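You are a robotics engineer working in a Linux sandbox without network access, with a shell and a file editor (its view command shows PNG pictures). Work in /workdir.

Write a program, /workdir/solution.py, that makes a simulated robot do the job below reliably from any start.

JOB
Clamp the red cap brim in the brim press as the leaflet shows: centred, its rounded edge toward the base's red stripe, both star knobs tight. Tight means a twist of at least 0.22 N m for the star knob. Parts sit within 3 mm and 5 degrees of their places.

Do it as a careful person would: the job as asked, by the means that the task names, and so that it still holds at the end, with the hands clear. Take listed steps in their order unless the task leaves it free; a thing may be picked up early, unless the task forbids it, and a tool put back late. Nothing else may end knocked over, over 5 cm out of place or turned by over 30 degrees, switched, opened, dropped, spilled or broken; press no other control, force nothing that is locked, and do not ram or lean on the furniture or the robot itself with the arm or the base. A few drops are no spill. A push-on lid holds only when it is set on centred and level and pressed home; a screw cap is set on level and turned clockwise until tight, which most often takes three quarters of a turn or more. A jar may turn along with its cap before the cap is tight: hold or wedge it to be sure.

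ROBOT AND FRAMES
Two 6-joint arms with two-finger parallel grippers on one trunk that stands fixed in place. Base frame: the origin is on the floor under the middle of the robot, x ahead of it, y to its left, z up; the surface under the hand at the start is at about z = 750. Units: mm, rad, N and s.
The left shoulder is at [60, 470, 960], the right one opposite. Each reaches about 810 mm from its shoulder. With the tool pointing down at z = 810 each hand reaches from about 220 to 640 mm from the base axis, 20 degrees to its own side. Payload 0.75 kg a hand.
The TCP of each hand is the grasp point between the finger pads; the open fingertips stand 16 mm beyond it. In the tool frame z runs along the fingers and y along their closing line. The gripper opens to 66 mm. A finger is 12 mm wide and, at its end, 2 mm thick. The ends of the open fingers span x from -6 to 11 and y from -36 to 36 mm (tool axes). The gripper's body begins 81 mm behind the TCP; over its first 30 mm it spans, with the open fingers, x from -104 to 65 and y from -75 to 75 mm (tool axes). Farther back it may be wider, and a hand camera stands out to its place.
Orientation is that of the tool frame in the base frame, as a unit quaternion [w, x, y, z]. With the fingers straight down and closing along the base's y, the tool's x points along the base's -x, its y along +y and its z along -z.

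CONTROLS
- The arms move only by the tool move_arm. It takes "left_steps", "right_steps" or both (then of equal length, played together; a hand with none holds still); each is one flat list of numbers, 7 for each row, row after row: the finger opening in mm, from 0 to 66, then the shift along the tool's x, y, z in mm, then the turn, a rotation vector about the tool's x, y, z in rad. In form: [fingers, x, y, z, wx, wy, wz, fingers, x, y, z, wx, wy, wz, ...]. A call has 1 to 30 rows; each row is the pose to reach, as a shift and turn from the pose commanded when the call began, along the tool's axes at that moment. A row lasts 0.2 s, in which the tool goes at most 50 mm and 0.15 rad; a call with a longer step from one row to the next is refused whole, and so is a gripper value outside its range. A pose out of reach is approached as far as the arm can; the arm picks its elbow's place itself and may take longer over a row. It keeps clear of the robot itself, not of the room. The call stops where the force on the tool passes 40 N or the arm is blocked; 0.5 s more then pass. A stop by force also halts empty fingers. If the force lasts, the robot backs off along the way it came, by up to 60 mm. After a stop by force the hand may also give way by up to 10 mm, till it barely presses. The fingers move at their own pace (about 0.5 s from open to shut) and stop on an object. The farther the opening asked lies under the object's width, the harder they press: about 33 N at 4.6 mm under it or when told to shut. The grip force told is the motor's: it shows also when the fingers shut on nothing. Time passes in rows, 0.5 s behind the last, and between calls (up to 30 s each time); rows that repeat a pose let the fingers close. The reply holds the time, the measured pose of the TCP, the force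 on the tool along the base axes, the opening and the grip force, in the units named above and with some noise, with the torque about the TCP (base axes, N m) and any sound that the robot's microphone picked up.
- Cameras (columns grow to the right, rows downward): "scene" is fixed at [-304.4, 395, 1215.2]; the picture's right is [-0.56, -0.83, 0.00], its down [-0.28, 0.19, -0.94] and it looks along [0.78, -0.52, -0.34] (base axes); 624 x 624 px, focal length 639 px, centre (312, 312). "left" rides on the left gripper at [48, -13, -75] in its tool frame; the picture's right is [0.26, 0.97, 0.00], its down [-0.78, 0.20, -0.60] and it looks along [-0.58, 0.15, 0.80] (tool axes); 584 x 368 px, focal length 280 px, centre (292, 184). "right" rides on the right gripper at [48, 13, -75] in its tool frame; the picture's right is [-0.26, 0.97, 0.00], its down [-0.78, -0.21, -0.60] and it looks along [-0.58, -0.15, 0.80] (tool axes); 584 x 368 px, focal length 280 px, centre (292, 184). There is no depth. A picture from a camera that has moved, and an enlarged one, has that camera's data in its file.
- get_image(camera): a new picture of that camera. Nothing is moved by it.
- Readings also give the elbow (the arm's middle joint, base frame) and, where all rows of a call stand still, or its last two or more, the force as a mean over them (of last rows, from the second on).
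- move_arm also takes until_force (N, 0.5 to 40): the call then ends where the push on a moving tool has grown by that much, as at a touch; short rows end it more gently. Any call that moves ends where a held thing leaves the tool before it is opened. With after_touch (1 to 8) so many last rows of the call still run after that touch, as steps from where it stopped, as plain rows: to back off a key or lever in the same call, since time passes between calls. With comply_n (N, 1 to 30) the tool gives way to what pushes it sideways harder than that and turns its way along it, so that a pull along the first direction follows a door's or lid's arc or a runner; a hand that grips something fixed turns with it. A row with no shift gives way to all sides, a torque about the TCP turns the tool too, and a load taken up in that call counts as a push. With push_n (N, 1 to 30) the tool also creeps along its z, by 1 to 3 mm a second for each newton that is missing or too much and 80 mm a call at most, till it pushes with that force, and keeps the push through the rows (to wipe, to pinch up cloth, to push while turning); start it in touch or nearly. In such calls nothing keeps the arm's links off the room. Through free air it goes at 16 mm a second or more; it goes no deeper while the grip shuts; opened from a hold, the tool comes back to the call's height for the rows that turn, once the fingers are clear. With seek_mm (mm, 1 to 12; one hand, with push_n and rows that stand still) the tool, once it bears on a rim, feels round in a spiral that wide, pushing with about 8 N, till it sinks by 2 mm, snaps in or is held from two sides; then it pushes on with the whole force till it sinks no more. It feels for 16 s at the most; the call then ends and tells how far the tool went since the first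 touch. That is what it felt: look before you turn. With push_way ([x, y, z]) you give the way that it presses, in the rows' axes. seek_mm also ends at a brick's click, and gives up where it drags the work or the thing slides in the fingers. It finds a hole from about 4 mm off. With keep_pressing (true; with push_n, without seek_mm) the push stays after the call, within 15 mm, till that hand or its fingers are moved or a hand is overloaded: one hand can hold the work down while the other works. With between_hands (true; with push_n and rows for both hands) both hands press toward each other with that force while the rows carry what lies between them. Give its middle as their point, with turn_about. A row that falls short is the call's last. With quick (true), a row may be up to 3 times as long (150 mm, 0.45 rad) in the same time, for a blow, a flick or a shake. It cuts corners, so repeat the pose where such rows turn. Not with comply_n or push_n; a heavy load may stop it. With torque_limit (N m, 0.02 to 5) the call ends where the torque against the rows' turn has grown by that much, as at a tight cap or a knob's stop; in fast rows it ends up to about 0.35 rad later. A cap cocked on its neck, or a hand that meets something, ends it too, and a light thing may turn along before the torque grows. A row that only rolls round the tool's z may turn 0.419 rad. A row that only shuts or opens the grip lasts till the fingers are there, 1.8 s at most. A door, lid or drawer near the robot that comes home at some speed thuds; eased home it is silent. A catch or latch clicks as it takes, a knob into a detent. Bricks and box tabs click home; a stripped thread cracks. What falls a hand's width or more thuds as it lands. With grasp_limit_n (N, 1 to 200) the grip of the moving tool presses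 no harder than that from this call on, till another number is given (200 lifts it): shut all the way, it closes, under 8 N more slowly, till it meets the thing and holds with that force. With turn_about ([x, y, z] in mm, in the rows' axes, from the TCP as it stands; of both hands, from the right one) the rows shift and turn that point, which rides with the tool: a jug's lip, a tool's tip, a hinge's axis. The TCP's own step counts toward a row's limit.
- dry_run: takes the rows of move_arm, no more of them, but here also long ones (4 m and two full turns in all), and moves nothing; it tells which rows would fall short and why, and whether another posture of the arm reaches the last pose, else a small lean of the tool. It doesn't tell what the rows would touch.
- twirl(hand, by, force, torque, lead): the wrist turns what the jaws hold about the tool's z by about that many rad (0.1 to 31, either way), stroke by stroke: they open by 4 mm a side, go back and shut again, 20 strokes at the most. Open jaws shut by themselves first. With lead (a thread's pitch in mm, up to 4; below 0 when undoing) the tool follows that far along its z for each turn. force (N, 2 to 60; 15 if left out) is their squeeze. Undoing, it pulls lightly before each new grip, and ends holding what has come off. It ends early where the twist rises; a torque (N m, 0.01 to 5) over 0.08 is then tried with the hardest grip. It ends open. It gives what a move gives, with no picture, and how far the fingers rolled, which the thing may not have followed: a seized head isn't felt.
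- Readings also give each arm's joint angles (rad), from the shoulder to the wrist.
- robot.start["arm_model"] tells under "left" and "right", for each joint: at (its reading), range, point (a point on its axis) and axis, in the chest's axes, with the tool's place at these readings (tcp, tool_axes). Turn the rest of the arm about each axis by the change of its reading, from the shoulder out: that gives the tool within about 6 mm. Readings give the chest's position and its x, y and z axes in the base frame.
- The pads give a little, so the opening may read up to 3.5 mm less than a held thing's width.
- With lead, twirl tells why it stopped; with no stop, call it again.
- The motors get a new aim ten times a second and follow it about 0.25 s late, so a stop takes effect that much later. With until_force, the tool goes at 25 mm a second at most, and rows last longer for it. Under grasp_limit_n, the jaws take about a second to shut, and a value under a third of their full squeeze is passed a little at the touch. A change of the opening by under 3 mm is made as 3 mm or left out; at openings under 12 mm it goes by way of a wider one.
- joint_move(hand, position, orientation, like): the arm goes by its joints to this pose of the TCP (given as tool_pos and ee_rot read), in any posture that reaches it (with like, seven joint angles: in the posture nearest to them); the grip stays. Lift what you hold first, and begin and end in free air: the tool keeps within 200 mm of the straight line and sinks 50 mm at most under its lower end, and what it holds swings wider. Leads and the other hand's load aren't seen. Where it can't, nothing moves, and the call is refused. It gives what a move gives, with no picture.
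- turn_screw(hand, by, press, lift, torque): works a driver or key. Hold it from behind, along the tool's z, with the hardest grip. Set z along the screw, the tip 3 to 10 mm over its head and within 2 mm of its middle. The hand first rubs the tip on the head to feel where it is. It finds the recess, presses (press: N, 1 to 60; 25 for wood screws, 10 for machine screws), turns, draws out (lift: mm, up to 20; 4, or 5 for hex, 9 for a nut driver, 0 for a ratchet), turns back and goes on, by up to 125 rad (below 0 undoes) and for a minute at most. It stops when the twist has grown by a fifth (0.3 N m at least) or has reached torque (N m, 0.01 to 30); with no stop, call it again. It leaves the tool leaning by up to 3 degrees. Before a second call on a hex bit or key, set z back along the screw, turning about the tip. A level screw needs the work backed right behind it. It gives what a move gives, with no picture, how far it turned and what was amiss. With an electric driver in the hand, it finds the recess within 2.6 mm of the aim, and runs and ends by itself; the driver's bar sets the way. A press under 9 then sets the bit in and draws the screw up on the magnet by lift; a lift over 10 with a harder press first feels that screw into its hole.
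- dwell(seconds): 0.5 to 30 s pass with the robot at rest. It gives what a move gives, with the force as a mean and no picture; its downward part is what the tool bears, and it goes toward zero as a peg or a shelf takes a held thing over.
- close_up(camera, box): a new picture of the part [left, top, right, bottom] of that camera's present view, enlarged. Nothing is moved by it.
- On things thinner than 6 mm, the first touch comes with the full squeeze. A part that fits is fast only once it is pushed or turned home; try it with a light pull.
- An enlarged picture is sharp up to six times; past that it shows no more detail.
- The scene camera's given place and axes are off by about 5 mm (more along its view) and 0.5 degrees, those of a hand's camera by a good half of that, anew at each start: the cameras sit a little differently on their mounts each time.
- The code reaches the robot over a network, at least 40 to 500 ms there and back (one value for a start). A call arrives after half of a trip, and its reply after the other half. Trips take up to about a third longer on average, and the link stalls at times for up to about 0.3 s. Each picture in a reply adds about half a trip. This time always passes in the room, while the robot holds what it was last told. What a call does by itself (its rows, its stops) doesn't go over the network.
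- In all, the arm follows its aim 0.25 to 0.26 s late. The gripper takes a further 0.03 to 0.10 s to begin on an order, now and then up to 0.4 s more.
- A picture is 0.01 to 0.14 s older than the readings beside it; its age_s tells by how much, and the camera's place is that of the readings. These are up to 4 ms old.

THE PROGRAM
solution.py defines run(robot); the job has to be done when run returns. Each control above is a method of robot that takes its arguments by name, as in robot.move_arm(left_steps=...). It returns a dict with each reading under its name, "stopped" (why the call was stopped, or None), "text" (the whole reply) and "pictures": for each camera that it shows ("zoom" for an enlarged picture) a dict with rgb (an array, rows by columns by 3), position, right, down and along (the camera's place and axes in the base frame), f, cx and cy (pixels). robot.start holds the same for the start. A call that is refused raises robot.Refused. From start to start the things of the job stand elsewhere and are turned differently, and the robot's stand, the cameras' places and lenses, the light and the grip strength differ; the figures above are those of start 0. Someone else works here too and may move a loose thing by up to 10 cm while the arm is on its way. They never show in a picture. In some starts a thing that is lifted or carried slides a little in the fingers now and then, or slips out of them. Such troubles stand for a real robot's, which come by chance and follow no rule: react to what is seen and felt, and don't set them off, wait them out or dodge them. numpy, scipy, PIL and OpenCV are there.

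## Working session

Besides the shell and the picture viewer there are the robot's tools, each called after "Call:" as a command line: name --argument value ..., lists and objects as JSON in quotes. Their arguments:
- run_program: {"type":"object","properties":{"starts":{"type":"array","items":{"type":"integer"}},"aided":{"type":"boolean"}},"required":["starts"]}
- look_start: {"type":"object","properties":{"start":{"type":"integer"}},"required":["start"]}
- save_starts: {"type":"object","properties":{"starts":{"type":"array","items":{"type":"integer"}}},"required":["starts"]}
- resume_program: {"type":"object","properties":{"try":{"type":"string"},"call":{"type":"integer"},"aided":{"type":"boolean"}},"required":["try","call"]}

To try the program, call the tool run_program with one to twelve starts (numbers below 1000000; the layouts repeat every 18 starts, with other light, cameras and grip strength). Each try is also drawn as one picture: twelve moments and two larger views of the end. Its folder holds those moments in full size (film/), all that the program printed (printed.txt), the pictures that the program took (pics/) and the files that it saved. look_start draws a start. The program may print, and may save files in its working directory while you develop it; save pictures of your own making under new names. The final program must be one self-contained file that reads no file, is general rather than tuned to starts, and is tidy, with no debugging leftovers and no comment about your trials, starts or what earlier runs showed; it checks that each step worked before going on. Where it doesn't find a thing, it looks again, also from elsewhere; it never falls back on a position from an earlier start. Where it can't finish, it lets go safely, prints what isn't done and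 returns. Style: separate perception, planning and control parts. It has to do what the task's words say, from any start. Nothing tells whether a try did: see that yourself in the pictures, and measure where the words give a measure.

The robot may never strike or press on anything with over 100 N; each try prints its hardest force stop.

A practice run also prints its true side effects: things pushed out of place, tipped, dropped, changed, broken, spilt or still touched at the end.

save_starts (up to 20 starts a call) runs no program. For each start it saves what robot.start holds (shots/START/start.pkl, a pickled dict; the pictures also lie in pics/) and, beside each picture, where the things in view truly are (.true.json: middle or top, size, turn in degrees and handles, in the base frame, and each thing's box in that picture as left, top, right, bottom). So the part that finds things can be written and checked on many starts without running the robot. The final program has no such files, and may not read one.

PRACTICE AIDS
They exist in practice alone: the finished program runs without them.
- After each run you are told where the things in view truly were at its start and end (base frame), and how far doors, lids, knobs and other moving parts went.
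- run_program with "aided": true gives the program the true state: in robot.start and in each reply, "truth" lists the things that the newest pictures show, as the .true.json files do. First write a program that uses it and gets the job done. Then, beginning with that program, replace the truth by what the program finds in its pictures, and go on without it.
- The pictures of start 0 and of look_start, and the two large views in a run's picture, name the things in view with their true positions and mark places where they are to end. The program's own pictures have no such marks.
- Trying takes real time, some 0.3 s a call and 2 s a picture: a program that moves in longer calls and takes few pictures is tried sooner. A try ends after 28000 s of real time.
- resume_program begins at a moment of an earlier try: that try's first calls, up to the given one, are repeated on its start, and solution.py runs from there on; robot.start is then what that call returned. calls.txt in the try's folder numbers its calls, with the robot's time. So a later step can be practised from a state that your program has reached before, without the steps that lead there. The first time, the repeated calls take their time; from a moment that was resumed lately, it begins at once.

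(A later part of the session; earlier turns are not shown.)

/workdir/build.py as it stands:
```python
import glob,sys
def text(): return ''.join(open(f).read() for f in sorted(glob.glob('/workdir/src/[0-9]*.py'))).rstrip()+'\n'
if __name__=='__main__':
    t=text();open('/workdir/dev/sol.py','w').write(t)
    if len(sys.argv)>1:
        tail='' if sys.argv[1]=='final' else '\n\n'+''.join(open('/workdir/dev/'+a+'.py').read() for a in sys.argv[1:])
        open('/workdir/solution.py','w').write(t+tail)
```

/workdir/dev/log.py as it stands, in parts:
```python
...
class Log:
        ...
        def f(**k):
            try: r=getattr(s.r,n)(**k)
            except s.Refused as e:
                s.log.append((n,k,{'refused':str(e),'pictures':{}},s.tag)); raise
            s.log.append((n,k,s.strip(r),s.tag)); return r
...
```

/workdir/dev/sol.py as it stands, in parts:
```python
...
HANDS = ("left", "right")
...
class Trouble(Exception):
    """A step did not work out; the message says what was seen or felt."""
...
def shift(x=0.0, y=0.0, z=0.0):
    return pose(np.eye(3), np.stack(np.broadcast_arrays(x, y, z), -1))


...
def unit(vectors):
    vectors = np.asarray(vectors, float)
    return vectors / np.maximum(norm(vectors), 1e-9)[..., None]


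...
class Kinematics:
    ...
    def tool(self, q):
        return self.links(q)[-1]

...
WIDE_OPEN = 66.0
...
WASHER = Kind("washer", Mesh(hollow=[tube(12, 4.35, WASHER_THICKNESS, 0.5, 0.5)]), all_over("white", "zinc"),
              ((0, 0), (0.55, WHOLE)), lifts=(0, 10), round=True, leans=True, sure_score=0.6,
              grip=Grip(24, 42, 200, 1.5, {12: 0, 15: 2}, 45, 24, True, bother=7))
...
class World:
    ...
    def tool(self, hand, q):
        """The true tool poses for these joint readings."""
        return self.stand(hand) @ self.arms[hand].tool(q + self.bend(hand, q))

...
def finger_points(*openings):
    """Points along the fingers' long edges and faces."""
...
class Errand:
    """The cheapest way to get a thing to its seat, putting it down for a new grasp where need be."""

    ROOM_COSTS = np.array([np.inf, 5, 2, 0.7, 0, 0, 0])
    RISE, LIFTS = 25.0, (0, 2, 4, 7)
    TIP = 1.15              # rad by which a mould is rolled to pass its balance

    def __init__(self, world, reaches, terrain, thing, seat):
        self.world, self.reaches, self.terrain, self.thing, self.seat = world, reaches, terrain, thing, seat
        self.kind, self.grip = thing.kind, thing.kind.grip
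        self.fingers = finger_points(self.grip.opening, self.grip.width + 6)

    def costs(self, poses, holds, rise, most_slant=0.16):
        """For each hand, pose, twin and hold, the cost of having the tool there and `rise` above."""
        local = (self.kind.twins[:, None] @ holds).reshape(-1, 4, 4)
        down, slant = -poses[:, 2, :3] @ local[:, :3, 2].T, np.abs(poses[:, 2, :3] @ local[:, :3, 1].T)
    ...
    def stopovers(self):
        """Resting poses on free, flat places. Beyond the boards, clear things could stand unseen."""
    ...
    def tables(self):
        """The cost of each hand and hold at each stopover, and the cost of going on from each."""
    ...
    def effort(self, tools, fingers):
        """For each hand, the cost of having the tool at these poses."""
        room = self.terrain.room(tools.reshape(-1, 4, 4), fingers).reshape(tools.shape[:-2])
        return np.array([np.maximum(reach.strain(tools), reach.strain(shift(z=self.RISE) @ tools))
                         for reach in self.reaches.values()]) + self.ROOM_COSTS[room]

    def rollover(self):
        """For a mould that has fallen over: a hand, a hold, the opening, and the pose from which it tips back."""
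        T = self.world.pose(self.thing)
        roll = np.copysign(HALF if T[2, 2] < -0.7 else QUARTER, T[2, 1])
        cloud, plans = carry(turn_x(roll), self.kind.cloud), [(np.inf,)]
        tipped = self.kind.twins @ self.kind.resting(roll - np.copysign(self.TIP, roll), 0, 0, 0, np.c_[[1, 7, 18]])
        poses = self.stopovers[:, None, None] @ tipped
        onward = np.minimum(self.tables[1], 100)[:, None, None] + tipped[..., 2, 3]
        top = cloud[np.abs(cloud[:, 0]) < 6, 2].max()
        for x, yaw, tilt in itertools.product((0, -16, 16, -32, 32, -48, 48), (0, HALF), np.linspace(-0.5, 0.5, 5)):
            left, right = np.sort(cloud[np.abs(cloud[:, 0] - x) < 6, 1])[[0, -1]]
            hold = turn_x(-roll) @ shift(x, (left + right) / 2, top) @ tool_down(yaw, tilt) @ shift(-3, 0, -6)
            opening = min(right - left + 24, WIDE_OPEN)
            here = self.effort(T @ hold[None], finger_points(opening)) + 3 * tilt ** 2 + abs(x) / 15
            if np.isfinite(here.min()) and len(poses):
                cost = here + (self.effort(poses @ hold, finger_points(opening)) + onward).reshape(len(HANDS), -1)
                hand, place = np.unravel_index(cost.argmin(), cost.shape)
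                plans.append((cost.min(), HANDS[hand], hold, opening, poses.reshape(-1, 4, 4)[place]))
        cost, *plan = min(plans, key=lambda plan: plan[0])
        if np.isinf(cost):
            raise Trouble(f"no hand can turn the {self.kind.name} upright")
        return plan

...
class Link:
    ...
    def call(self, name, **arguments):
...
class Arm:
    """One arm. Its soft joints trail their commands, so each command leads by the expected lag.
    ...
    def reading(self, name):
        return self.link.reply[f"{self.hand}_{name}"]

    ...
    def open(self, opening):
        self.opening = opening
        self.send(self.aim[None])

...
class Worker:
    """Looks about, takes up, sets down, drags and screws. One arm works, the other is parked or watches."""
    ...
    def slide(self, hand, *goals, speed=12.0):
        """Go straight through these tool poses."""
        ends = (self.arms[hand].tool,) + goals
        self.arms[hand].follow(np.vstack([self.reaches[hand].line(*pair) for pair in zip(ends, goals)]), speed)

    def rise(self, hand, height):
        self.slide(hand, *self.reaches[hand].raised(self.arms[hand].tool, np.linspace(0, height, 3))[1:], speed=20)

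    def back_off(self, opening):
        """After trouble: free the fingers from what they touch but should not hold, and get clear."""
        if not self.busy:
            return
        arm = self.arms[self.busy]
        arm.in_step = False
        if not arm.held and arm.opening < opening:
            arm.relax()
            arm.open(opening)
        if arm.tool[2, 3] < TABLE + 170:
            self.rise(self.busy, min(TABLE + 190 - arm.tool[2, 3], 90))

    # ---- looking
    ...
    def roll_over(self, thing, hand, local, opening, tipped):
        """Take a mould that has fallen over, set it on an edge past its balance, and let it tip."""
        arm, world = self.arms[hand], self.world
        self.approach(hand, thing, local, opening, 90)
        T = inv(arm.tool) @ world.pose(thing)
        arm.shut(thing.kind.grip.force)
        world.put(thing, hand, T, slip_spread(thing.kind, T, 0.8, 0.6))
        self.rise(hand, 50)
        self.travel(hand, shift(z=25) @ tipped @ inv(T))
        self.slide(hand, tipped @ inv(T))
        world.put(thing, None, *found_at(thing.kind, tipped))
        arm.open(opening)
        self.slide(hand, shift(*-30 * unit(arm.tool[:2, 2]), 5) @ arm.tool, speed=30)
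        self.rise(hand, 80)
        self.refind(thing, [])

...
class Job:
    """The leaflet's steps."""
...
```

View /workdir/runs/040_start295/film.png

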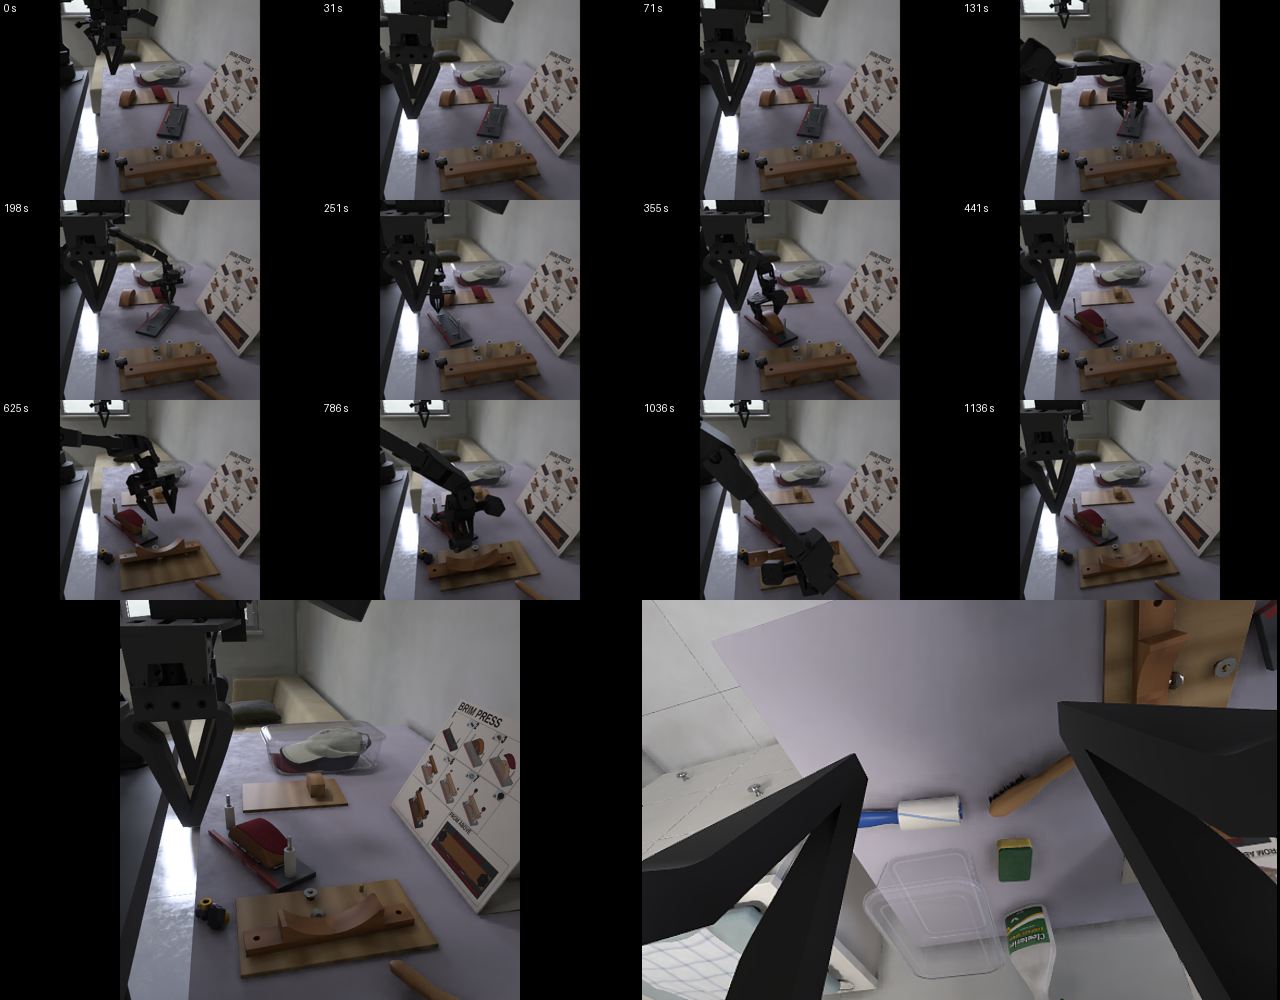

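```bash
cd /workdir; awk '/^\[44 /,/^\[62 /' runs/040_start295/trace.txt | cut -c1-170 | head -40; sed -n 1,131p src/20_shapes.py | grep -n -i "upper\|BAR" ; grep -n "UPPER" -A6 src/25_kinds.py | head -50; grep -n "def resting" -A14 src/*.py; ls runs/040_start295 | head -30; ls runs/040_start295/film
```

```text
[44 682s] see right 40 pres97 lowe79 B96 lowe91 star1 star30 star76 wash38 wash68 wash88
[44 682s] see right 42 B99 star13 wash52 wash80
[44 682s] see right 44 B100 star11 star20 star76 wash70
[44 682s] cand upper mould 94@[413, -216, 785] 45@[534, -218, 772]
[44 682s] see right 40 pres100 lowe87 B99 uppe97 lowe87 star2 star12 star76 wash41 wash84 wash88
[44 682s] see right 42 B98 uppe96 star6 wash53 wash75
[44 682s] see right 44 B99 uppe93 star11 star71 wash76
[44 682s] PRINT    miss upper mould [264.2 -75.8  16.4] [-138.8  -84.4   14.7]
[44 682s] PRINT    miss upper mould [264.2 -75.8  16.4] [-138.8  -84.4   14.7]
[44 682s] ROLL_OVER upper mould right  64.1 
[45 696s]   at right [ 368.4 -215.5  873.2] miss [ 0.4 -0.9 -1.2] tilt 20 F [1.2, 1.0, 2.7] op 63.8
[46 696s] see right 46 pres76 lowe73 pres76 leaf100 B85 uppe90 uppe90 brim96 slee98 wash59 wash80
[47 698s]   at right [ 367.6 -215.4  824.9] miss [ 0.2 -0.4  0.4] tilt 20 F [2.0, 0.1, 3.7] op 63.8
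[48 698s] see right 48 pres80 leaf100 B87 uppe89 uppe89 slee96 wash43 wash53
[49 701s]   at right [ 366.7 -214.9  785.1] miss [-0.5  0.   1.1] tilt 20 F [1.0, 0.6, 2.8] op 63.8
[51 704s]   at right [ 364.4 -216.8  832.3] miss [-2.6 -1.8 -2.1] tilt 20 F [0.0, -0.6, -6.3] op 39.9
[52 708s]   at right [ 370.7 -236.4  827.1] miss [-2.1 -0.5 -0.8] tilt 66 F [-4.1, -1.3, 3.2] op 39.9
[53 710s]   at right [ 370.9 -236.3  802. ] miss [-1.7 -0.3 -0.8] tilt 66 F [-4.1, -0.4, 2.5] op 39.9
[55 712s]   at right [ 373.2 -266.2  806.8] miss [ 1.2  0.  -0.5] tilt 66 F [4.2, 0.9, -6.1] op 63.8
[56 714s]   at right [ 373.3 -267.3  885.9] miss [ 0.1 -1.  -0.9] tilt 65 F [4.3, 0.8, -4.6] op 63.8
[56 714s] REFIND upper mould []
[57 718s]   at right [ 379.8 -231.1  919.1] miss [-0.2 -0.6 -0.9] tilt 29 F [-7.8, -5.6, -0.1] op 63.8
[59 722s]   at right [ 450.2 -171.3  920.4] miss [ 0.2 -0.7  0.4] tilt 28 F [7.9, 5.4, -1.8] op 63.8
[61 729s]   at right [ 449.3 -290.8  919.4] miss [-0.7 -0.3 -0.6] tilt 29 F [-6.7, -4.9, 0.3] op 63.8
[62 729s] see right 58 B98 star8 star19 wash40 wash73
78:BAR_BOTTOM, BAR_TOP = 29.0, 43.0
97:def upper_mould_mesh():
100:    holes = [lathe([(4.7, BAR_TOP - 0.05), (4.7, BAR_TOP + 0.02)], 20, x=side * STUD_X) for side in (-1, 1)]
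101:    return Mesh(block(130, 20, BAR_BOTTOM, BAR_TOP),
102:                ribbon(np.r_[-77.2, x, 77.2], 20.05, arch, BAR_BOTTOM + 0.5), *holes)
103:UPPER = Kind("upper mould", upper_mould_mesh(), all_over("mould"), ((0, HALF), (QUARTER, WHOLE), (HALF, HALF)),
104-             plain=lambda p: (np.abs(p[:, 0]) > 77) | (np.abs(p[:, 2] - BAR_BOTTOM) > 0.6),
105-             leans=True, grip=Grip(40, 60, 200, 36, {9: 0}, 37.5, 2, weight=1.2, bother=9))
106-BRIM = Kind("brim", brim_mesh(), all_over("brim"), ((0, WHOLE), (HALF, WHOLE)), lifts=(0, 11), leans=True,
107-            grip=Grip(58, WIDE_OPEN, 5, 36.5, {9: 0}, 45, 1, bother=7))
108-SLEEVE = Kind("sleeve", Mesh(hollow=[tube(10, 4.4, SLEEVE_LENGTH, 0.5, 1)]), all_over("white", "zinc"),
109-              ((0, 0), (QUARTER, HALF)), round=True, grip=Grip(20, 40, 200, 44, {5: 0, 11: 0.5}, 135, 24, True))
--
117:RIGID = (BASE, LOWER, UPPER)             # the long parts, which move as one once they are put together
118-FINGERS = {side: Kind("finger", finger_mesh(side, FINGER_TIP), all_over("black"), plain=lambda p: p[:, 2] > -28)
119-           for side in (1, -1)}
120-FINGER_HULLS = {side: finger_mesh(side, FINGER_TIP + FINGER_ROOT, 0.7) for side in (1, -1)}
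121-STAND = Mesh(block(300, 650, STAND_TOP - 40, STAND_TOP, x=STAND_FRONT - 310))
122-GRIPPER_BODY = Mesh(stack((-81, -104, 65, -75, 75), (-200, -60, 40, -75, 75)))
src/25_kinds.py:76:    def resting(self, roll, yaw, x, y, floor):
src/25_kinds.py-77-        """The pose with the middle over (x, y) and the lowest point at the height `floor`."""
src/25_kinds.py-78-        rolled = turn_x(roll) @ shift(*-self.mesh.middle)
src/25_kinds.py-79-        return shift(x, y, floor - carry(rolled, self.mesh.vertices)[:, 2].min()) @ turn_z(yaw) @ rolled
src/25_kinds.py-80-
src/25_kinds.py-81-
src/25_kinds.py-82-def all_over(*colours):
src/25_kinds.py-83-    return ((colours, everywhere),)
src/25_kinds.py-84-
src/25_kinds.py-85-
src/25_kinds.py-86-def plain_on_base(points):
src/25_kinds.py-87-    """The stripe outshines the plate's edge beside it, and the rails' tops outshine their feet."""
src/25_kinds.py-88-    x, y, z = points.T
src/25_kinds.py-89-    return (y > -41) & ((np.abs(x) > 90) | (np.abs(y) > 30) | (z > PLATE_TOP + 4))
src/25_kinds.py-90-
--
src/40_eyes.py:165:    def restings(self, kind, roll, yaw, x, y):
src/40_eyes.py-166-        """The poses of a thing that lies like this, on each floor or holder that is there."""
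src/40_eyes.py-167-        for floor in self.floors_under(carry(kind.resting(roll, yaw, x, y, TABLE), kind.surface[0])):
src/40_eyes.py-168-            for lift in kind.lifts if floor == TABLE + BOARD_TOP else (0,):
src/40_eyes.py-169-                yield kind.resting(roll, yaw, x, y, floor + lift)
src/40_eyes.py-170-
src/40_eyes.py-171-    def hunches(self, kind, sights, area, count, without):
src/40_eyes.py-172-        """Resting poses where the colours suggest a thing of this kind, or where a holder would offer it."""
src/40_eyes.py-173-        grid = Grid(area[0] - 32, area[1] + 32, 4 if kind.small else 6)
src/40_eyes.py-174-        cells = np.dstack([grid.point(*np.indices(grid.shape)), np.full(grid.shape, TABLE)])
src/40_eyes.py-175-        volume, allowed = ColourVolume(sights, grid), self.open_table(cells).astype(float)
src/40_eyes.py-176-        for thing in self.world.things:
src/40_eyes.py-177-            if kind.small and thing is not without and set(thing.kind.colours) & set(kind.colours):
src/40_eyes.py-178-                allowed[grid.index(carry(self.world.pose(thing), thing.kind.cloud))] *= 0.6
src/40_eyes.py-179-        proposals = volume.proposals(kind, 4 + count * (len(kind.rests) + 2), allowed)
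calls.txt
ck_25_fillupper.pkl
film
film.png
log.pkl
obs_100.jpg
obs_102.jpg
obs_104.jpg
obs_114.jpg
obs_116.jpg
obs_118.jpg
obs_12.jpg
obs_120.jpg
obs_122.jpg
obs_132.jpg
obs_134.jpg
obs_136.jpg
obs_138.jpg
obs_14.jpg
obs_140.jpg
obs_142.jpg
obs_144.jpg
obs_154.jpg
obs_156.jpg
obs_158.jpg
obs_16.jpg
obs_160.jpg
obs_162.jpg
obs_172.jpg
obs_174.jpg
00_0s.png
01_31s.png
02_71s.png
03_131s.png
04_198s.png
05_251s.png
06_355s.png
07_441s.png
08_625s.png
09_786s.png
10_1036s.png
11_1136s.png
```

```bash
cd /workdir; sed -n 72,104p src/20_shapes.py; python - <<'E'
import cv2,numpy as np
r='runs/040_start295/'
ims=[cv2.imread(r+f'obs_{n}.jpg') for n in (46,48,58,60)]
cv2.imwrite('v/a.png',np.vstack([np.hstack(ims[:2]),np.hstack(ims[2:])]))
E
```

```text
    a, b = outer_chamfer, inner_chamfer
    return lathe([(outer - a, 0), (outer, a), (outer, height - a), (outer - a, height),
                  (inner + b, height), (inner, height - b), (inner, b), (inner + b, 0)])


PLATE_TOP, STUD_X, STUD_TOP = 14.0, 112.0, 93.0
BAR_BOTTOM, BAR_TOP = 29.0, 43.0
SLEEVE_LENGTH, WASHER_THICKNESS, KNOB_HEIGHT = 54.0, 3.0, 26.0
BOARD_TOP, PITCH = 8.0, 1.25


def base_mesh():
    lofts = [block(135, 42, 0, PLATE_TOP), block(130, 4.5, PLATE_TOP, PLATE_TOP + 0.1, y=-36)]
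    for side in (-1, 1):
        lofts += [lathe([(3.8, PLATE_TOP), (3.9, STUD_TOP - 1), (2.9, STUD_TOP)], 20, x=side * STUD_X),
                  block(50, 1.9, PLATE_TOP, PLATE_TOP + 4.5, y=side * 26.8),
                  block(1.9, 16, PLATE_TOP, PLATE_TOP + 4.5, x=side * 83.5)]
    return Mesh(*lofts)


def lower_mould_mesh():
    x = 95 * np.sin(np.linspace(-1, 1, 25) * np.arcsin(79.6 / 95))
    return Mesh(ribbon(x, 23, 0, np.sqrt(95 ** 2 - x ** 2) - 45))


def upper_mould_mesh():
    x = np.linspace(-69.7, 69.7, 19)
    arch = np.r_[0, np.sqrt(98 ** 2 - x ** 2) - 68.9, 0]
    holes = [lathe([(4.7, BAR_TOP - 0.05), (4.7, BAR_TOP + 0.02)], 20, x=side * STUD_X) for side in (-1, 1)]
    return Mesh(block(130, 20, BAR_BOTTOM, BAR_TOP),
                ribbon(np.r_[-77.2, x, 77.2], 20.05, arch, BAR_BOTTOM + 0.5), *holes)
```

View /workdir/v/a.png

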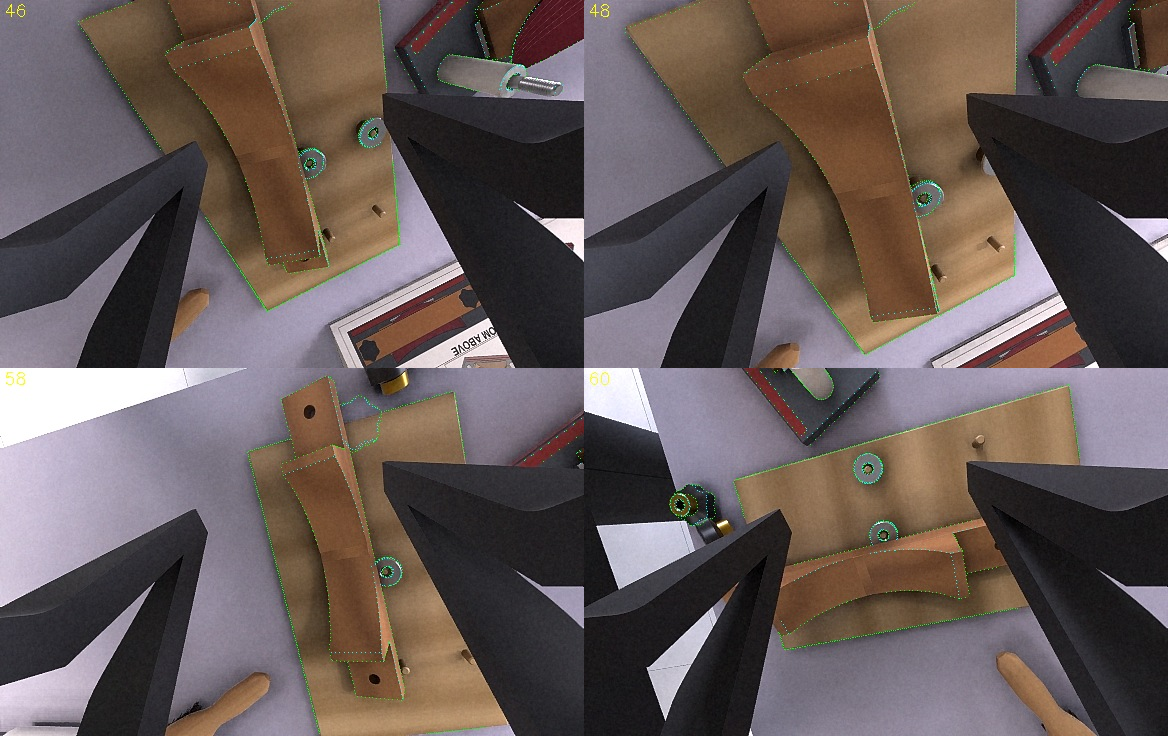

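```bash
cd /workdir; sed -n '270,278p' runs/040_start295/calls.txt; cat > /tmp/e.py <<'E'
import sys
sys.path.insert(0,'/workdir/dev'); from ed import *
sub('65','''        self.slide(hand, shift(*-30 * unit(arm.tool[:2, 2]), 5) @ arm.tool, speed=30)
        self.rise(hand, 80)
''','''        out = shift(*-35 * unit(arm.tool[:2, 2])) @ arm.tool
        self.slide(hand, out, out @ shift(z=-45))
        self.rise(hand, 70)
''')
sub('50','TIP = 1.15 ','TIP = 1.22 ')
E
python /tmp/e.py
cat > dev/x_roll.py <<'E'
_rolls=[0];_ro=Worker.roll_over;_op=Arm.open;_sl=Worker.slide;_in=[False]
def _snap(w):
    r=w.link.call('get_image',camera='scene');cv2.imwrite('roll_%d.jpg'%(len(_R[0].log)-1+_R[0].base),r['pictures']['scene']['rgb'][...,::-1])
def _roll(s,*a):
    _rolls[0]+=1
    if _rolls[0]>4: raise ValueError('enough')
    _in[0]=s
    try: _ro(s,*a)
    finally: _in[0]=False
def _open(s,o):
    if _in[0]: _snap(_in[0])
    _op(s,o)
    if _in[0]: _snap(_in[0]);_in[0]=False
Worker.roll_over=_roll;Arm.open=_open
_fill0=Job.fill
def _fl(s,seat):
    if seat.kind is WASHER: raise Trouble('stop')
    _fill0(s,seat)
Job.fill=_fl
E
echo /workdir/runs/040_start295/ck_25_fillupper.pkl > dev/resume.txt; python build.py log x_job x_roll; python dev/t_f5.py 2>&1 | tail
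```

```text
270 625.6 s get_image
271 630.2 s move_arm
272 630.4 s get_image
273 634.2 s move_arm
274 634.4 s get_image
275 643.6 s move_arm
276 643.8 s get_image
277 646.4 s move_arm
278 646.6 s get_image
1.5707963267948966 right [ 3.   26.05 35.93] 38.13720428822323 [ 410.01 -281.39  765.63] up 0.94 drop 9 1s
1.5707963267948966 graspable right
-1.5707963267948966 right [ -3.   -26.05  35.93] 38.13720428822323 [ 410.01 -281.39  765.63] up 0.94 drop 9 1s
-1.5707963267948966 graspable right
-0.8 [ 410.   -274.    757.73] 1.0
-0.6 [ 410.   -274.    757.73] 1.0
-0.3 [ 476.   -272.    757.72] 1.0
0 [ 476.   -272.    757.72] 1.0
0.3 [ 476.   -272.    757.72] 1.0
0.6 [ 476.   -272.    757.72] 1.0
```

Call:
resume_program --try "040_start295" --call 274

```text
start 295: the program ran to its end; ended at 841 s after 86 calls; force stops 0; side effects: none; picture: runs/041_start295/film.png
truly, at the start (base frame, mm): press base middle [560.0, 68.0, 796.0], turned -115.0 degrees; lower mould middle [385.0, 303.0, 783.0], turned 70.0 degrees; cap brim middle [542.0, 322.0, 788.0], turned -92.0 degrees; upper mould middle [463.0, -248.0, 780.0], turned 1.0 degrees; stop sleeve middle [480.0, -161.0, 785.0], turned -14.0 degrees; washer middle [442.0, -128.0, 769.0], turned -89.0 degrees; stop sleeve middle [566.0, -192.0, 785.0], turned -143.0 degrees; washer middle [442.0, -183.0, 769.0], turned -89.0 degrees; star knob middle [272.0, -118.0, 763.0], turned 46.0 degrees; star knob middle [327.0, -184.0, 771.0], turned 130.0 degrees; clamp board middle [463.0, -188.0, 761.0], turned -89.0 degrees; brim board middle [482.0, 325.0, 777.0], turned -92.0 degrees
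truly, at the end (base frame, mm): 
e 3040, in _roll
    if _rolls[0]>4: raise ValueError('enough')
                    ^^^^^^^^^^^^^^^^^^^^^^^^^^
ValueError: enough
```

```bash
cd /workdir; grep -v "see \|watch" runs/041_start295/trace.txt | cut -c1-150 | head -64; ls runs/041_start295/roll_*; python - <<'E'
import cv2,numpy as np,glob
fs=sorted(glob.glob('runs/041_start295/roll_*'),key=lambda f:int(f.split('_')[-1][:-4]))
ims=[cv2.resize(np.clip(cv2.imread(f)[380:624,80:460]*1.7,0,255).astype('uint8'),None,fx=1.5,fy=1.5) for f in fs]
cv2.imwrite('v/a.png',np.vstack([np.hstack(ims[i:i+2]) for i in range(0,len(ims)-1,2)]))
E
```

```text
[25 634s] FILL upper mould
[25 634s] PRINT    miss upper mould [210.8 -12.1  16.3] [134.7  87.8  16.6]
[25 634s] ROLL_OVER upper mould right  64.1 
[26 640s]   at right [ 496.1 -152.   874. ] miss [-0.8  0.3 -0.6] tilt 21 F [-8.3, -7.3, 0.0] op 65.7
[28 643s]   at right [ 497.4 -152.3  825.4] miss [0.1 0.2 0.7] tilt 22 F [1.9, 1.8, 2.4] op 65.7
[30 646s]   at right [ 497.1 -152.8  784. ] miss [-0.3 -0.2  0.1] tilt 22 F [0.6, 0.6, 1.6] op 65.7
[32 649s]   at right [ 495.5 -152.9  832.1] miss [-1.3 -0.2 -0.8] tilt 22 F [0.0, 0.2, -5.9] op 39.5
[34 658s]   at right [ 364.2 -231.7  824.8] miss [-3.2  1.5 -1.4] tilt 70 F [-4.1, -0.2, 2.4] op 39.5
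[35 659s]   at right [ 365.5 -234.6  799.2] miss [-1.8 -0.9 -1.8] tilt 70 F [-3.8, -0.3, 3.8] op 39.5
[39 664s]   at right [ 367.5 -312.6  814.5] miss [-0.5 -0.8 -0.6] tilt 70 F [2.6, 0.4, -6.1] op 63.8
[40 666s]   at right [ 367.3 -313.5  883.8] miss [-0.2 -1.  -0.7] tilt 70 F [6.0, 0.4, -5.1] op 63.8
[40 666s] REFIND upper mould []
[41 672s]   at right [ 378.7 -170.4  919. ] miss [-1.3 -0.5 -1. ] tilt 29 F [-1.4, -1.1, 1.4] op 63.8
[43 677s]   at right [ 381.4 -289.5  919.9] miss [ 1.4  0.4 -0.1] tilt 29 F [7.2, 5.3, -2.0] op 63.8
[45 681s]   at right [ 450.3 -229.6  920.4] miss [0.3 0.3 0.4] tilt 29 F [6.3, 5.1, -1.5] op 63.8
[46 681s] cand upper mould 93@[407, -215, 785] 42@[524, -215, 771]
[46 681s] PRINT    miss upper mould [260.7 -81.2  16.2] [-137.4  -84.9   15.6]
[46 681s] PRINT    miss upper mould [260.7 -81.2  16.2] [-137.4  -84.9   15.6]
[46 681s] ROLL_OVER upper mould right  64.1 
[47 695s]   at right [ 362.1 -214.3  874. ] miss [ 0.3 -1.  -0.4] tilt 21 F [5.9, 3.4, -2.4] op 63.8
[49 698s]   at right [ 361.  -214.6  825. ] miss [-0.2 -0.6  0.1] tilt 21 F [2.1, 0.5, 3.5] op 63.8
[51 701s]   at right [ 360.8 -214.6  784.2] miss [-0.5 -0.1  0.1] tilt 21 F [1.4, -0.6, 1.0] op 63.8
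[53 705s]   at right [ 357.5 -215.7  832.3] miss [-2.7 -1.4 -2.1] tilt 21 F [-0.1, 0.2, -6.5] op 39.9
[54 708s]   at right [ 374.2 -234.1  825.4] miss [-0.6 -0.7 -0.8] tilt 70 F [-4.1, -0.2, 2.3] op 39.9
[55 710s]   at right [ 373.3 -234.1  800.4] miss [-1.4 -0.6 -0.7] tilt 70 F [-4.1, 0.0, 2.6] op 39.9
[59 714s]   at right [ 374.6 -311.5  815.4] miss [ 0.2 -0.3 -0.5] tilt 70 F [4.2, 0.9, -5.4] op 63.8
[60 716s]   at right [ 374.4 -312.3  885.3] miss [-0.2 -0.8 -0.1] tilt 69 F [5.4, 1.2, -4.9] op 63.8
[60 716s] REFIND upper mould []
[61 721s]   at right [ 378.5 -170.7  918.6] miss [-1.5  0.  -1.4] tilt 29 F [-0.3, -0.2, 2.2] op 63.8
[63 725s]   at right [ 379.9 -290.3  920.7] miss [-0.1  0.4  0.7] tilt 29 F [6.4, 5.9, -0.4] op 63.8
[65 729s]   at right [ 450.6 -230.1  920.6] miss [0.6 0.6 0.6] tilt 29 F [6.2, 5.8, -1.5] op 63.8
[66 729s] cand upper mould 47@[536, -210, 769] 36@[415, -215, 766]
[67 738s]   at right [ 520.1 -229.5  919.5] miss [ 0.1 -0.3 -0.9] tilt 0 F [-10.5, -4.5, -1.2] op 63.8
[69 740s]   at right [ 448.5 -168.9  918.3] miss [-1.5  1.7 -1.7] tilt 15 F [-5.8, -5.6, -1.5] op 63.8
[70 740s] cand upper mould 89@[418, -214, 784] 46@[468, -214, 760]
[70 740s] PRINT    miss upper mould [265.  -71.4  16.1] [-135.6  -86.8   16.7]
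[70 740s] PRINT    miss upper mould [265.  -71.4  16.1] [-135.6  -86.8   16.7]
[70 740s] ROLL_OVER upper mould right  64.1 
[71 752s]   at right [ 373.1 -214.2  874.5] miss [ 0.9 -0.4  0.1] tilt 22 F [6.4, 3.9, -2.0] op 63.8
[73 755s]   at right [ 372.7 -214.4  825.1] miss [0.8 0.2 0.4] tilt 22 F [1.8, 0.5, 1.7] op 63.8
[75 758s]   at right [ 373.  -214.5  784.3] miss [0.9 0.3 0. ] tilt 22 F [1.3, -0.2, 4.2] op 63.8
[77 761s]   at right [ 372.  -215.2  832.3] miss [-1.1 -1.3 -1.4] tilt 22 F [-0.2, -0.6, -6.4] op 39.5
[78 765s]   at right [ 372.4 -236.   826.6] miss [-1.8 -1.1  0.2] tilt 70 F [-4.5, -0.3, 1.7] op 39.5
[79 766s]   at right [ 372.4 -234.1  800.8] miss [-1.7  0.9 -0.5] tilt 70 F [-3.1, -1.0, 2.8] op 39.5
[83 771s]   at right [ 374.4 -311.8  816.1] miss [ 0.2 -0.6 -0.7] tilt 70 F [4.2, 0.9, -6.2] op 63.8
[84 773s]   at right [ 375.7 -312.6  885.2] miss [ 1.3 -0.7 -0.9] tilt 69 F [5.4, -0.1, -5.3] op 63.8
[84 773s] REFIND upper mould []
[85 777s]   at right [ 378.  -230.8  918.8] miss [-2.  -0.1 -1.2] tilt 29 F [-2.7, -1.7, 1.6] op 63.8
[87 781s]   at right [ 451.  -171.4  919.8] miss [ 1.1 -0.7 -0.2] tilt 29 F [7.6, 5.3, -1.1] op 63.8
[90 791s]   at right [ 450.4 -290.3  920.5] miss [0.4 0.3 0.5] tilt 29 F [7.2, 3.7, -1.0] op 63.8
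[91 791s] cand upper mould 95@[415, -211, 786] 38@[490, -207, 763]
[91 791s] PRINT    miss upper mould [261.8 -72.9  16.7] [-134.2  -84.3   18.3]
[91 791s] PRINT    miss upper mould [261.8 -72.9  16.7] [-134.2  -84.3   18.3]
[91 791s] ROLL_OVER upper mould right  64.1 
[92 804s]   at right [ 367.6 -211.7  872. ] miss [-2.6 -1.1 -3.2] tilt 24 F [-1.1, -0.8, 2.8] op 63.8
[94 808s]   at right [ 368.9 -209.4  825.3] miss [-0.8  1.6 -0.3] tilt 25 F [1.3, 0.6, 3.5] op 63.8
[96 810s]   at right [ 371.1 -211.1  785.8] miss [1.6 0.  0.8] tilt 25 F [1.5, 0.1, 4.2] op 63.8
[98 814s]   at right [ 369.8 -213.1  833.1] miss [-0.2 -1.7 -0.9] tilt 24 F [-0.3, 0.2, -6.8] op 39.9
[99 817s]   at right [ 372.9 -236.1  825.9] miss [-1.7 -0.6 -0.9] tilt 70 F [-4.1, 0.5, 2.8] op 39.9
[100 819s]   at right [ 373.  -236.1  801.6] miss [-1.5 -0.4 -0.1] tilt 70 F [-3.5, -0.3, 2.9] op 39.9
[104 824s]   at right [ 373.6 -313.1  817.9] miss [-0.8  0.1  0.4] tilt 70 F [4.5, 0.3, -5.6] op 63.8
[105 826s]   at right [ 374.8 -313.8  887.1] miss [ 1.2 -0.7 -0.8] tilt 70 F [5.2, -1.0, -5.4] op 63.8
[105 826s] REFIND upper mould []
[106 830s]   at right [ 378.1 -231.   919.4] miss [-1.9 -0.2 -0.6] tilt 29 F [-0.9, -0.8, 2.2] op 63.8
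runs/041_start295/roll_101.jpg
runs/041_start295/roll_103.jpg
runs/041_start295/roll_36.jpg
runs/041_start295/roll_38.jpg
runs/041_start295/roll_56.jpg
runs/041_start295/roll_58.jpg
runs/041_start295/roll_80.jpg
runs/041_start295/roll_82.jpg
```

View /workdir/v/a.png

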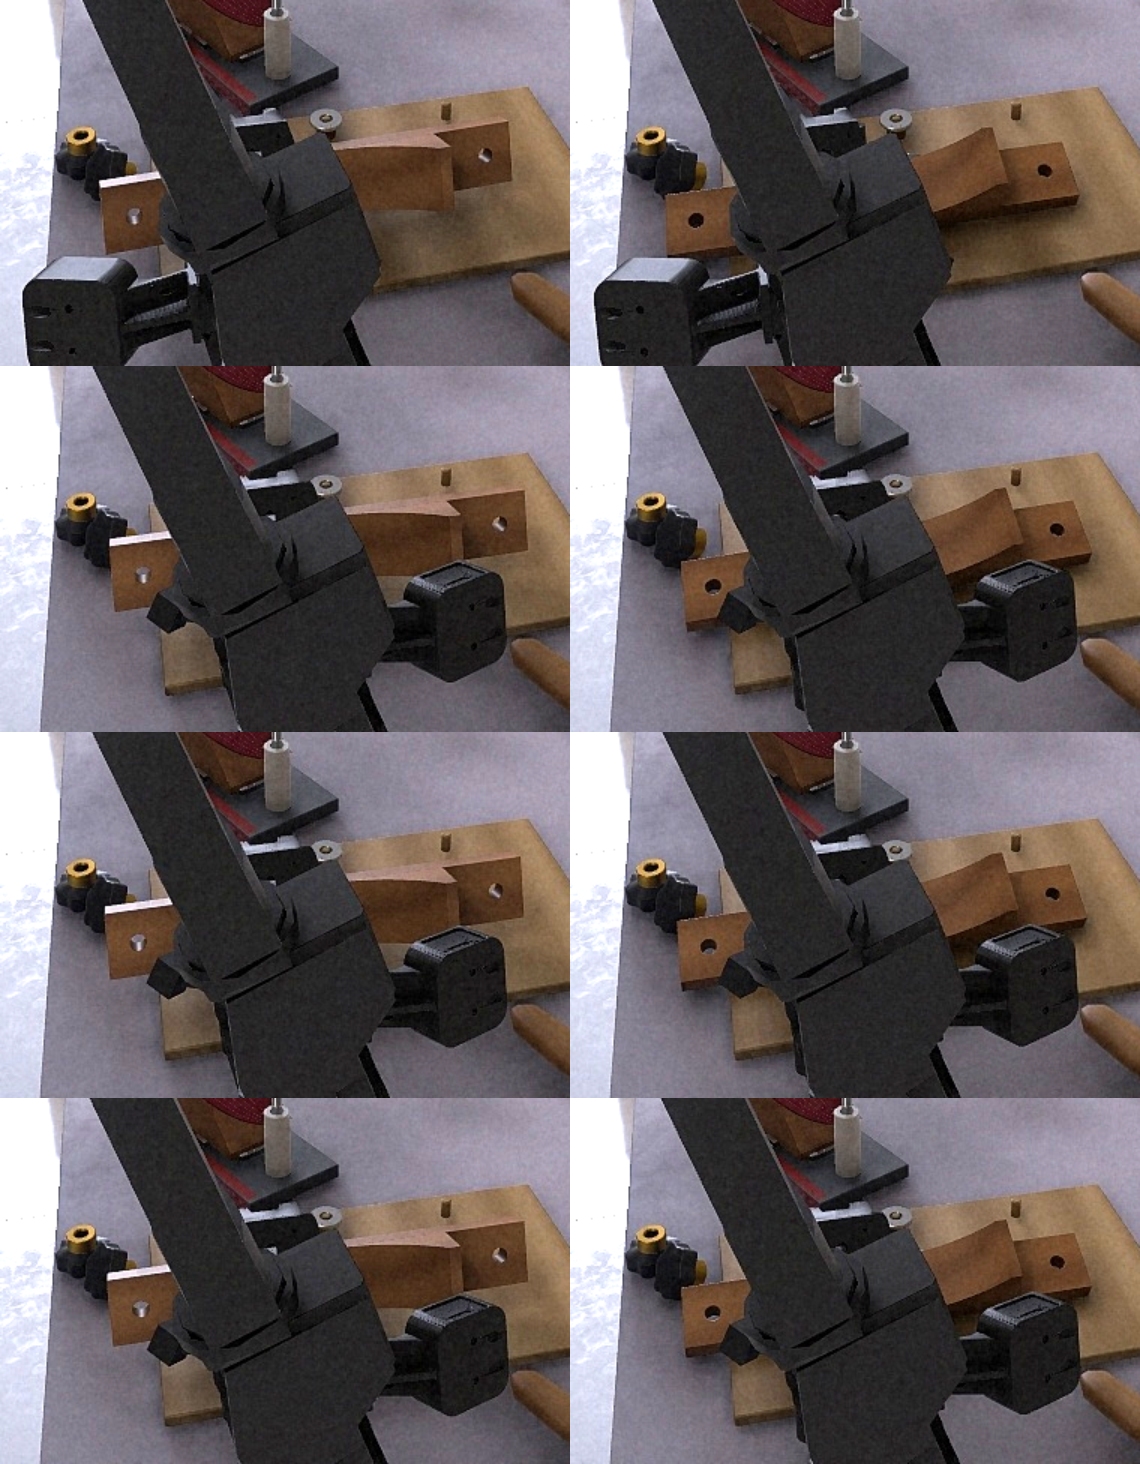

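```bash
cd /workdir; grep -n "FINGER_ROOT =\|FINGER_TIP =" -A2 src/*.py; cat > /tmp/e.py <<'E'
import sys
sys.path.insert(0,'/workdir/dev'); from ed import *
sub('50','TIP = 1.22 ','TIP = 1.15 ')
sub('50','''0, 0, 0, np.c_[[1, 7, 18]])
        poses = self.stopovers[:, None, None] @ tipped
        onward = np.minimum(self.tables[1], 100)[:, None, None] + tipped[..., 2, 3]
''','''0, 0, 0, -1)
        poses, onward = self.stopovers[:, None] @ tipped, np.minimum(self.tables[1], 100)[:, None]
''')
sub('50','''                cost = here + (self.effort(poses @ hold, finger_points(opening)) + onward).reshape(len(HANDS), -1)
''','''                there = self.effort(shift(z=self.SLIMMER) @ poses @ hold, finger_points(right - left + 8))
                cost = here + (there + onward).reshape(len(HANDS), -1)
''')
sub('50','''    TIP = 1.15              # rad by which a mould is rolled to pass its balance
''','''    TIP = 1.15              # rad by which a mould is rolled to pass its balance
    SLIMMER = 8.0           # the gripper then reaches so much less far down than with open fingers
''')
sub('65','''        arm.open(opening)
        out = shift(*-35 * unit(arm.tool[:2, 2])) @ arm.tool
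        self.slide(hand, out, out @ shift(z=-45))
''','''        arm.open(min(arm.reading("opening") + 9, WIDE_OPEN))
        out = shift(*-35 * unit(arm.tool[:2, 2]), 2) @ arm.tool
        self.slide(hand, out, out @ shift(z=-45))
''')
E
python /tmp/e.py; python build.py log x_job x_roll; cat dev/t_f5.py; python dev/t_f5.py 2>&1 | tail -30
```

```text
src/20_shapes.py:129:FINGER_TIP = [(16, -1.8, 8.2, -0.1, 1.5), (-36, -20, 18.4, 4.9, 25)]
src/20_shapes.py:130:FINGER_ROOT = [(-36.1, -21, 19, 5, 27), (-42, -27, 23.5, 5.5, 27), (-52, -32, 26, 6.5, 27), (-82, -32, 26, 9, 27)]
src/20_shapes.py-131-
from t_edge import *
bar=PLATE_TOP + SLEEVE_LENGTH + BAR_TOP - BAR_BOTTOM
for s in (295,320):
    w,known,edge,was=U(open('/tmp/edge/s%d.pkl'%s,'rb')).load()
    up=w.all(UPPER)[0];base=w.all(BASE)[0];reaches={h:Reach(w,h) for h in HANDS}
    seat=Seat(UPPER, shift(z=bar - BAR_TOP), STUD_TOP - PLATE_TOP - SLEEVE_LENGTH, 2,base,up)
    def err(): return Errand(w,reaches,Terrain(w,known,edge,up),up,seat)
    t=time.time();e=err();print(s,len(e.stopovers),e.stopovers[e.stopovers[:,1,3]<0][:,:3,3].tolist(),time.time()-t)
    x,y,_=UPPER.middle_at(was);yaw=heading(was[:3,0])
    for name,T in [('as is',up.local)]+[(r,UPPER.resting(r,yaw,x,y,758)) for r in (HALF,QUARTER,-QUARTER)]:
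        up.local=T
        for k in range(3):
            e=err();t=time.time()
            if e.grasp(): print(name,'graspable',e.grasp()[0]);break
            try: hand,hold,op,tip=e.rollover()
            except Trouble as tr: print(name,tr);break
            print(name,hand,hold[:3,3],op,tip[:3,3],'up %.2f'%tip[2,2],'drop %.0f'%(carry(tip,UPPER.mesh.vertices)[:,2].min()-750),'%.0fs'%(time.time()-t))
            roll=np.round(np.arctan2(tip[2,1],tip[2,2])/QUARTER)*QUARTER
            up.local=UPPER.resting(roll,heading(tip[:3,0]),*UPPER.middle_at(tip)[:2],e.terrain.heights[TABLE_GRID.index(tip[:3,3])])
    for tilt in (-.8,-.6,-.3,0,.3,.6):
        w.put(up,'right',inv(shift(z=36)@tool_down(0,tilt)@shift(-3,0,-9)),np.eye(6))
        try: d=err().destination(True);print(tilt,d.local[:3,3],d.local[2,2])
        except Trouble as tr: print(tilt,tr)
as is right [-1.42 26.61 35.93] 38.13720428822323 [ 418.06 -242.78  765.07] up 0.91 drop 7 1s
as is graspable right
3.141592653589793 right [ 3.    0.   22.86] 64.1 [ 418.12 -253.63  792.69] up -0.41 drop 7 1s
3.141592653589793 right [-1.42 26.61 35.93] 38.13720428822323 [ 418.06 -242.78  765.07] up 0.91 drop 7 1s
3.141592653589793 graspable right
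1.5707963267948966 right [ 3.   26.05 35.93] 38.13720428822323 [ 418.06 -242.78  765.07] up 0.91 drop 7 1s
1.5707963267948966 graspable right
-1.5707963267948966 right [  1.42 -26.61  35.93] 38.13720428822323 [ 418.06 -242.78  765.07] up 0.91 drop 7 1s
-1.5707963267948966 graspable right
-0.8 [ 418.   -234.    757.87] 1.0
-0.6 [ 418.   -234.    757.87] 1.0
-0.3 [ 498.   -228.    757.79] 1.0
0 [ 498.   -228.    757.79] 1.0
0.3 [ 498.   -228.    757.79] 1.0
0.6 [ 418.   -234.    757.87] 1.0
320 6 [[476.0, -272.0, 757.7249497449324], [410.0, -274.0, 757.7312974011824]] 0.21325278282165527
as is graspable right
3.141592653589793 right [ 3.    0.   22.86] 64.1 [ 410.04 -293.63  792.55] up -0.41 drop 7 1s
3.141592653589793 right [-1.42 26.61 35.93] 38.13720428822323 [ 410.02 -282.78  764.93] up 0.91 drop 7 1s
3.141592653589793 graspable right
1.5707963267948966 right [ 3.   26.05 35.93] 38.13720428822323 [ 410.02 -282.78  764.93] up 0.91 drop 7 1s
1.5707963267948966 graspable right
-1.5707963267948966 right [  1.42 -26.61  35.93] 38.13720428822323 [ 410.02 -282.78  764.93] up 0.91 drop 7 1s
-1.5707963267948966 graspable right
-0.8 [ 410.   -274.    757.73] 1.0
-0.6 [ 410.   -274.    757.73] 1.0
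-0.3 [ 476.   -272.    757.72] 1.0
0 [ 476.   -272.    757.72] 1.0
0.3 [ 476.   -272.    757.72] 1.0
0.6 [ 476.   -272.    757.72] 1.0
```

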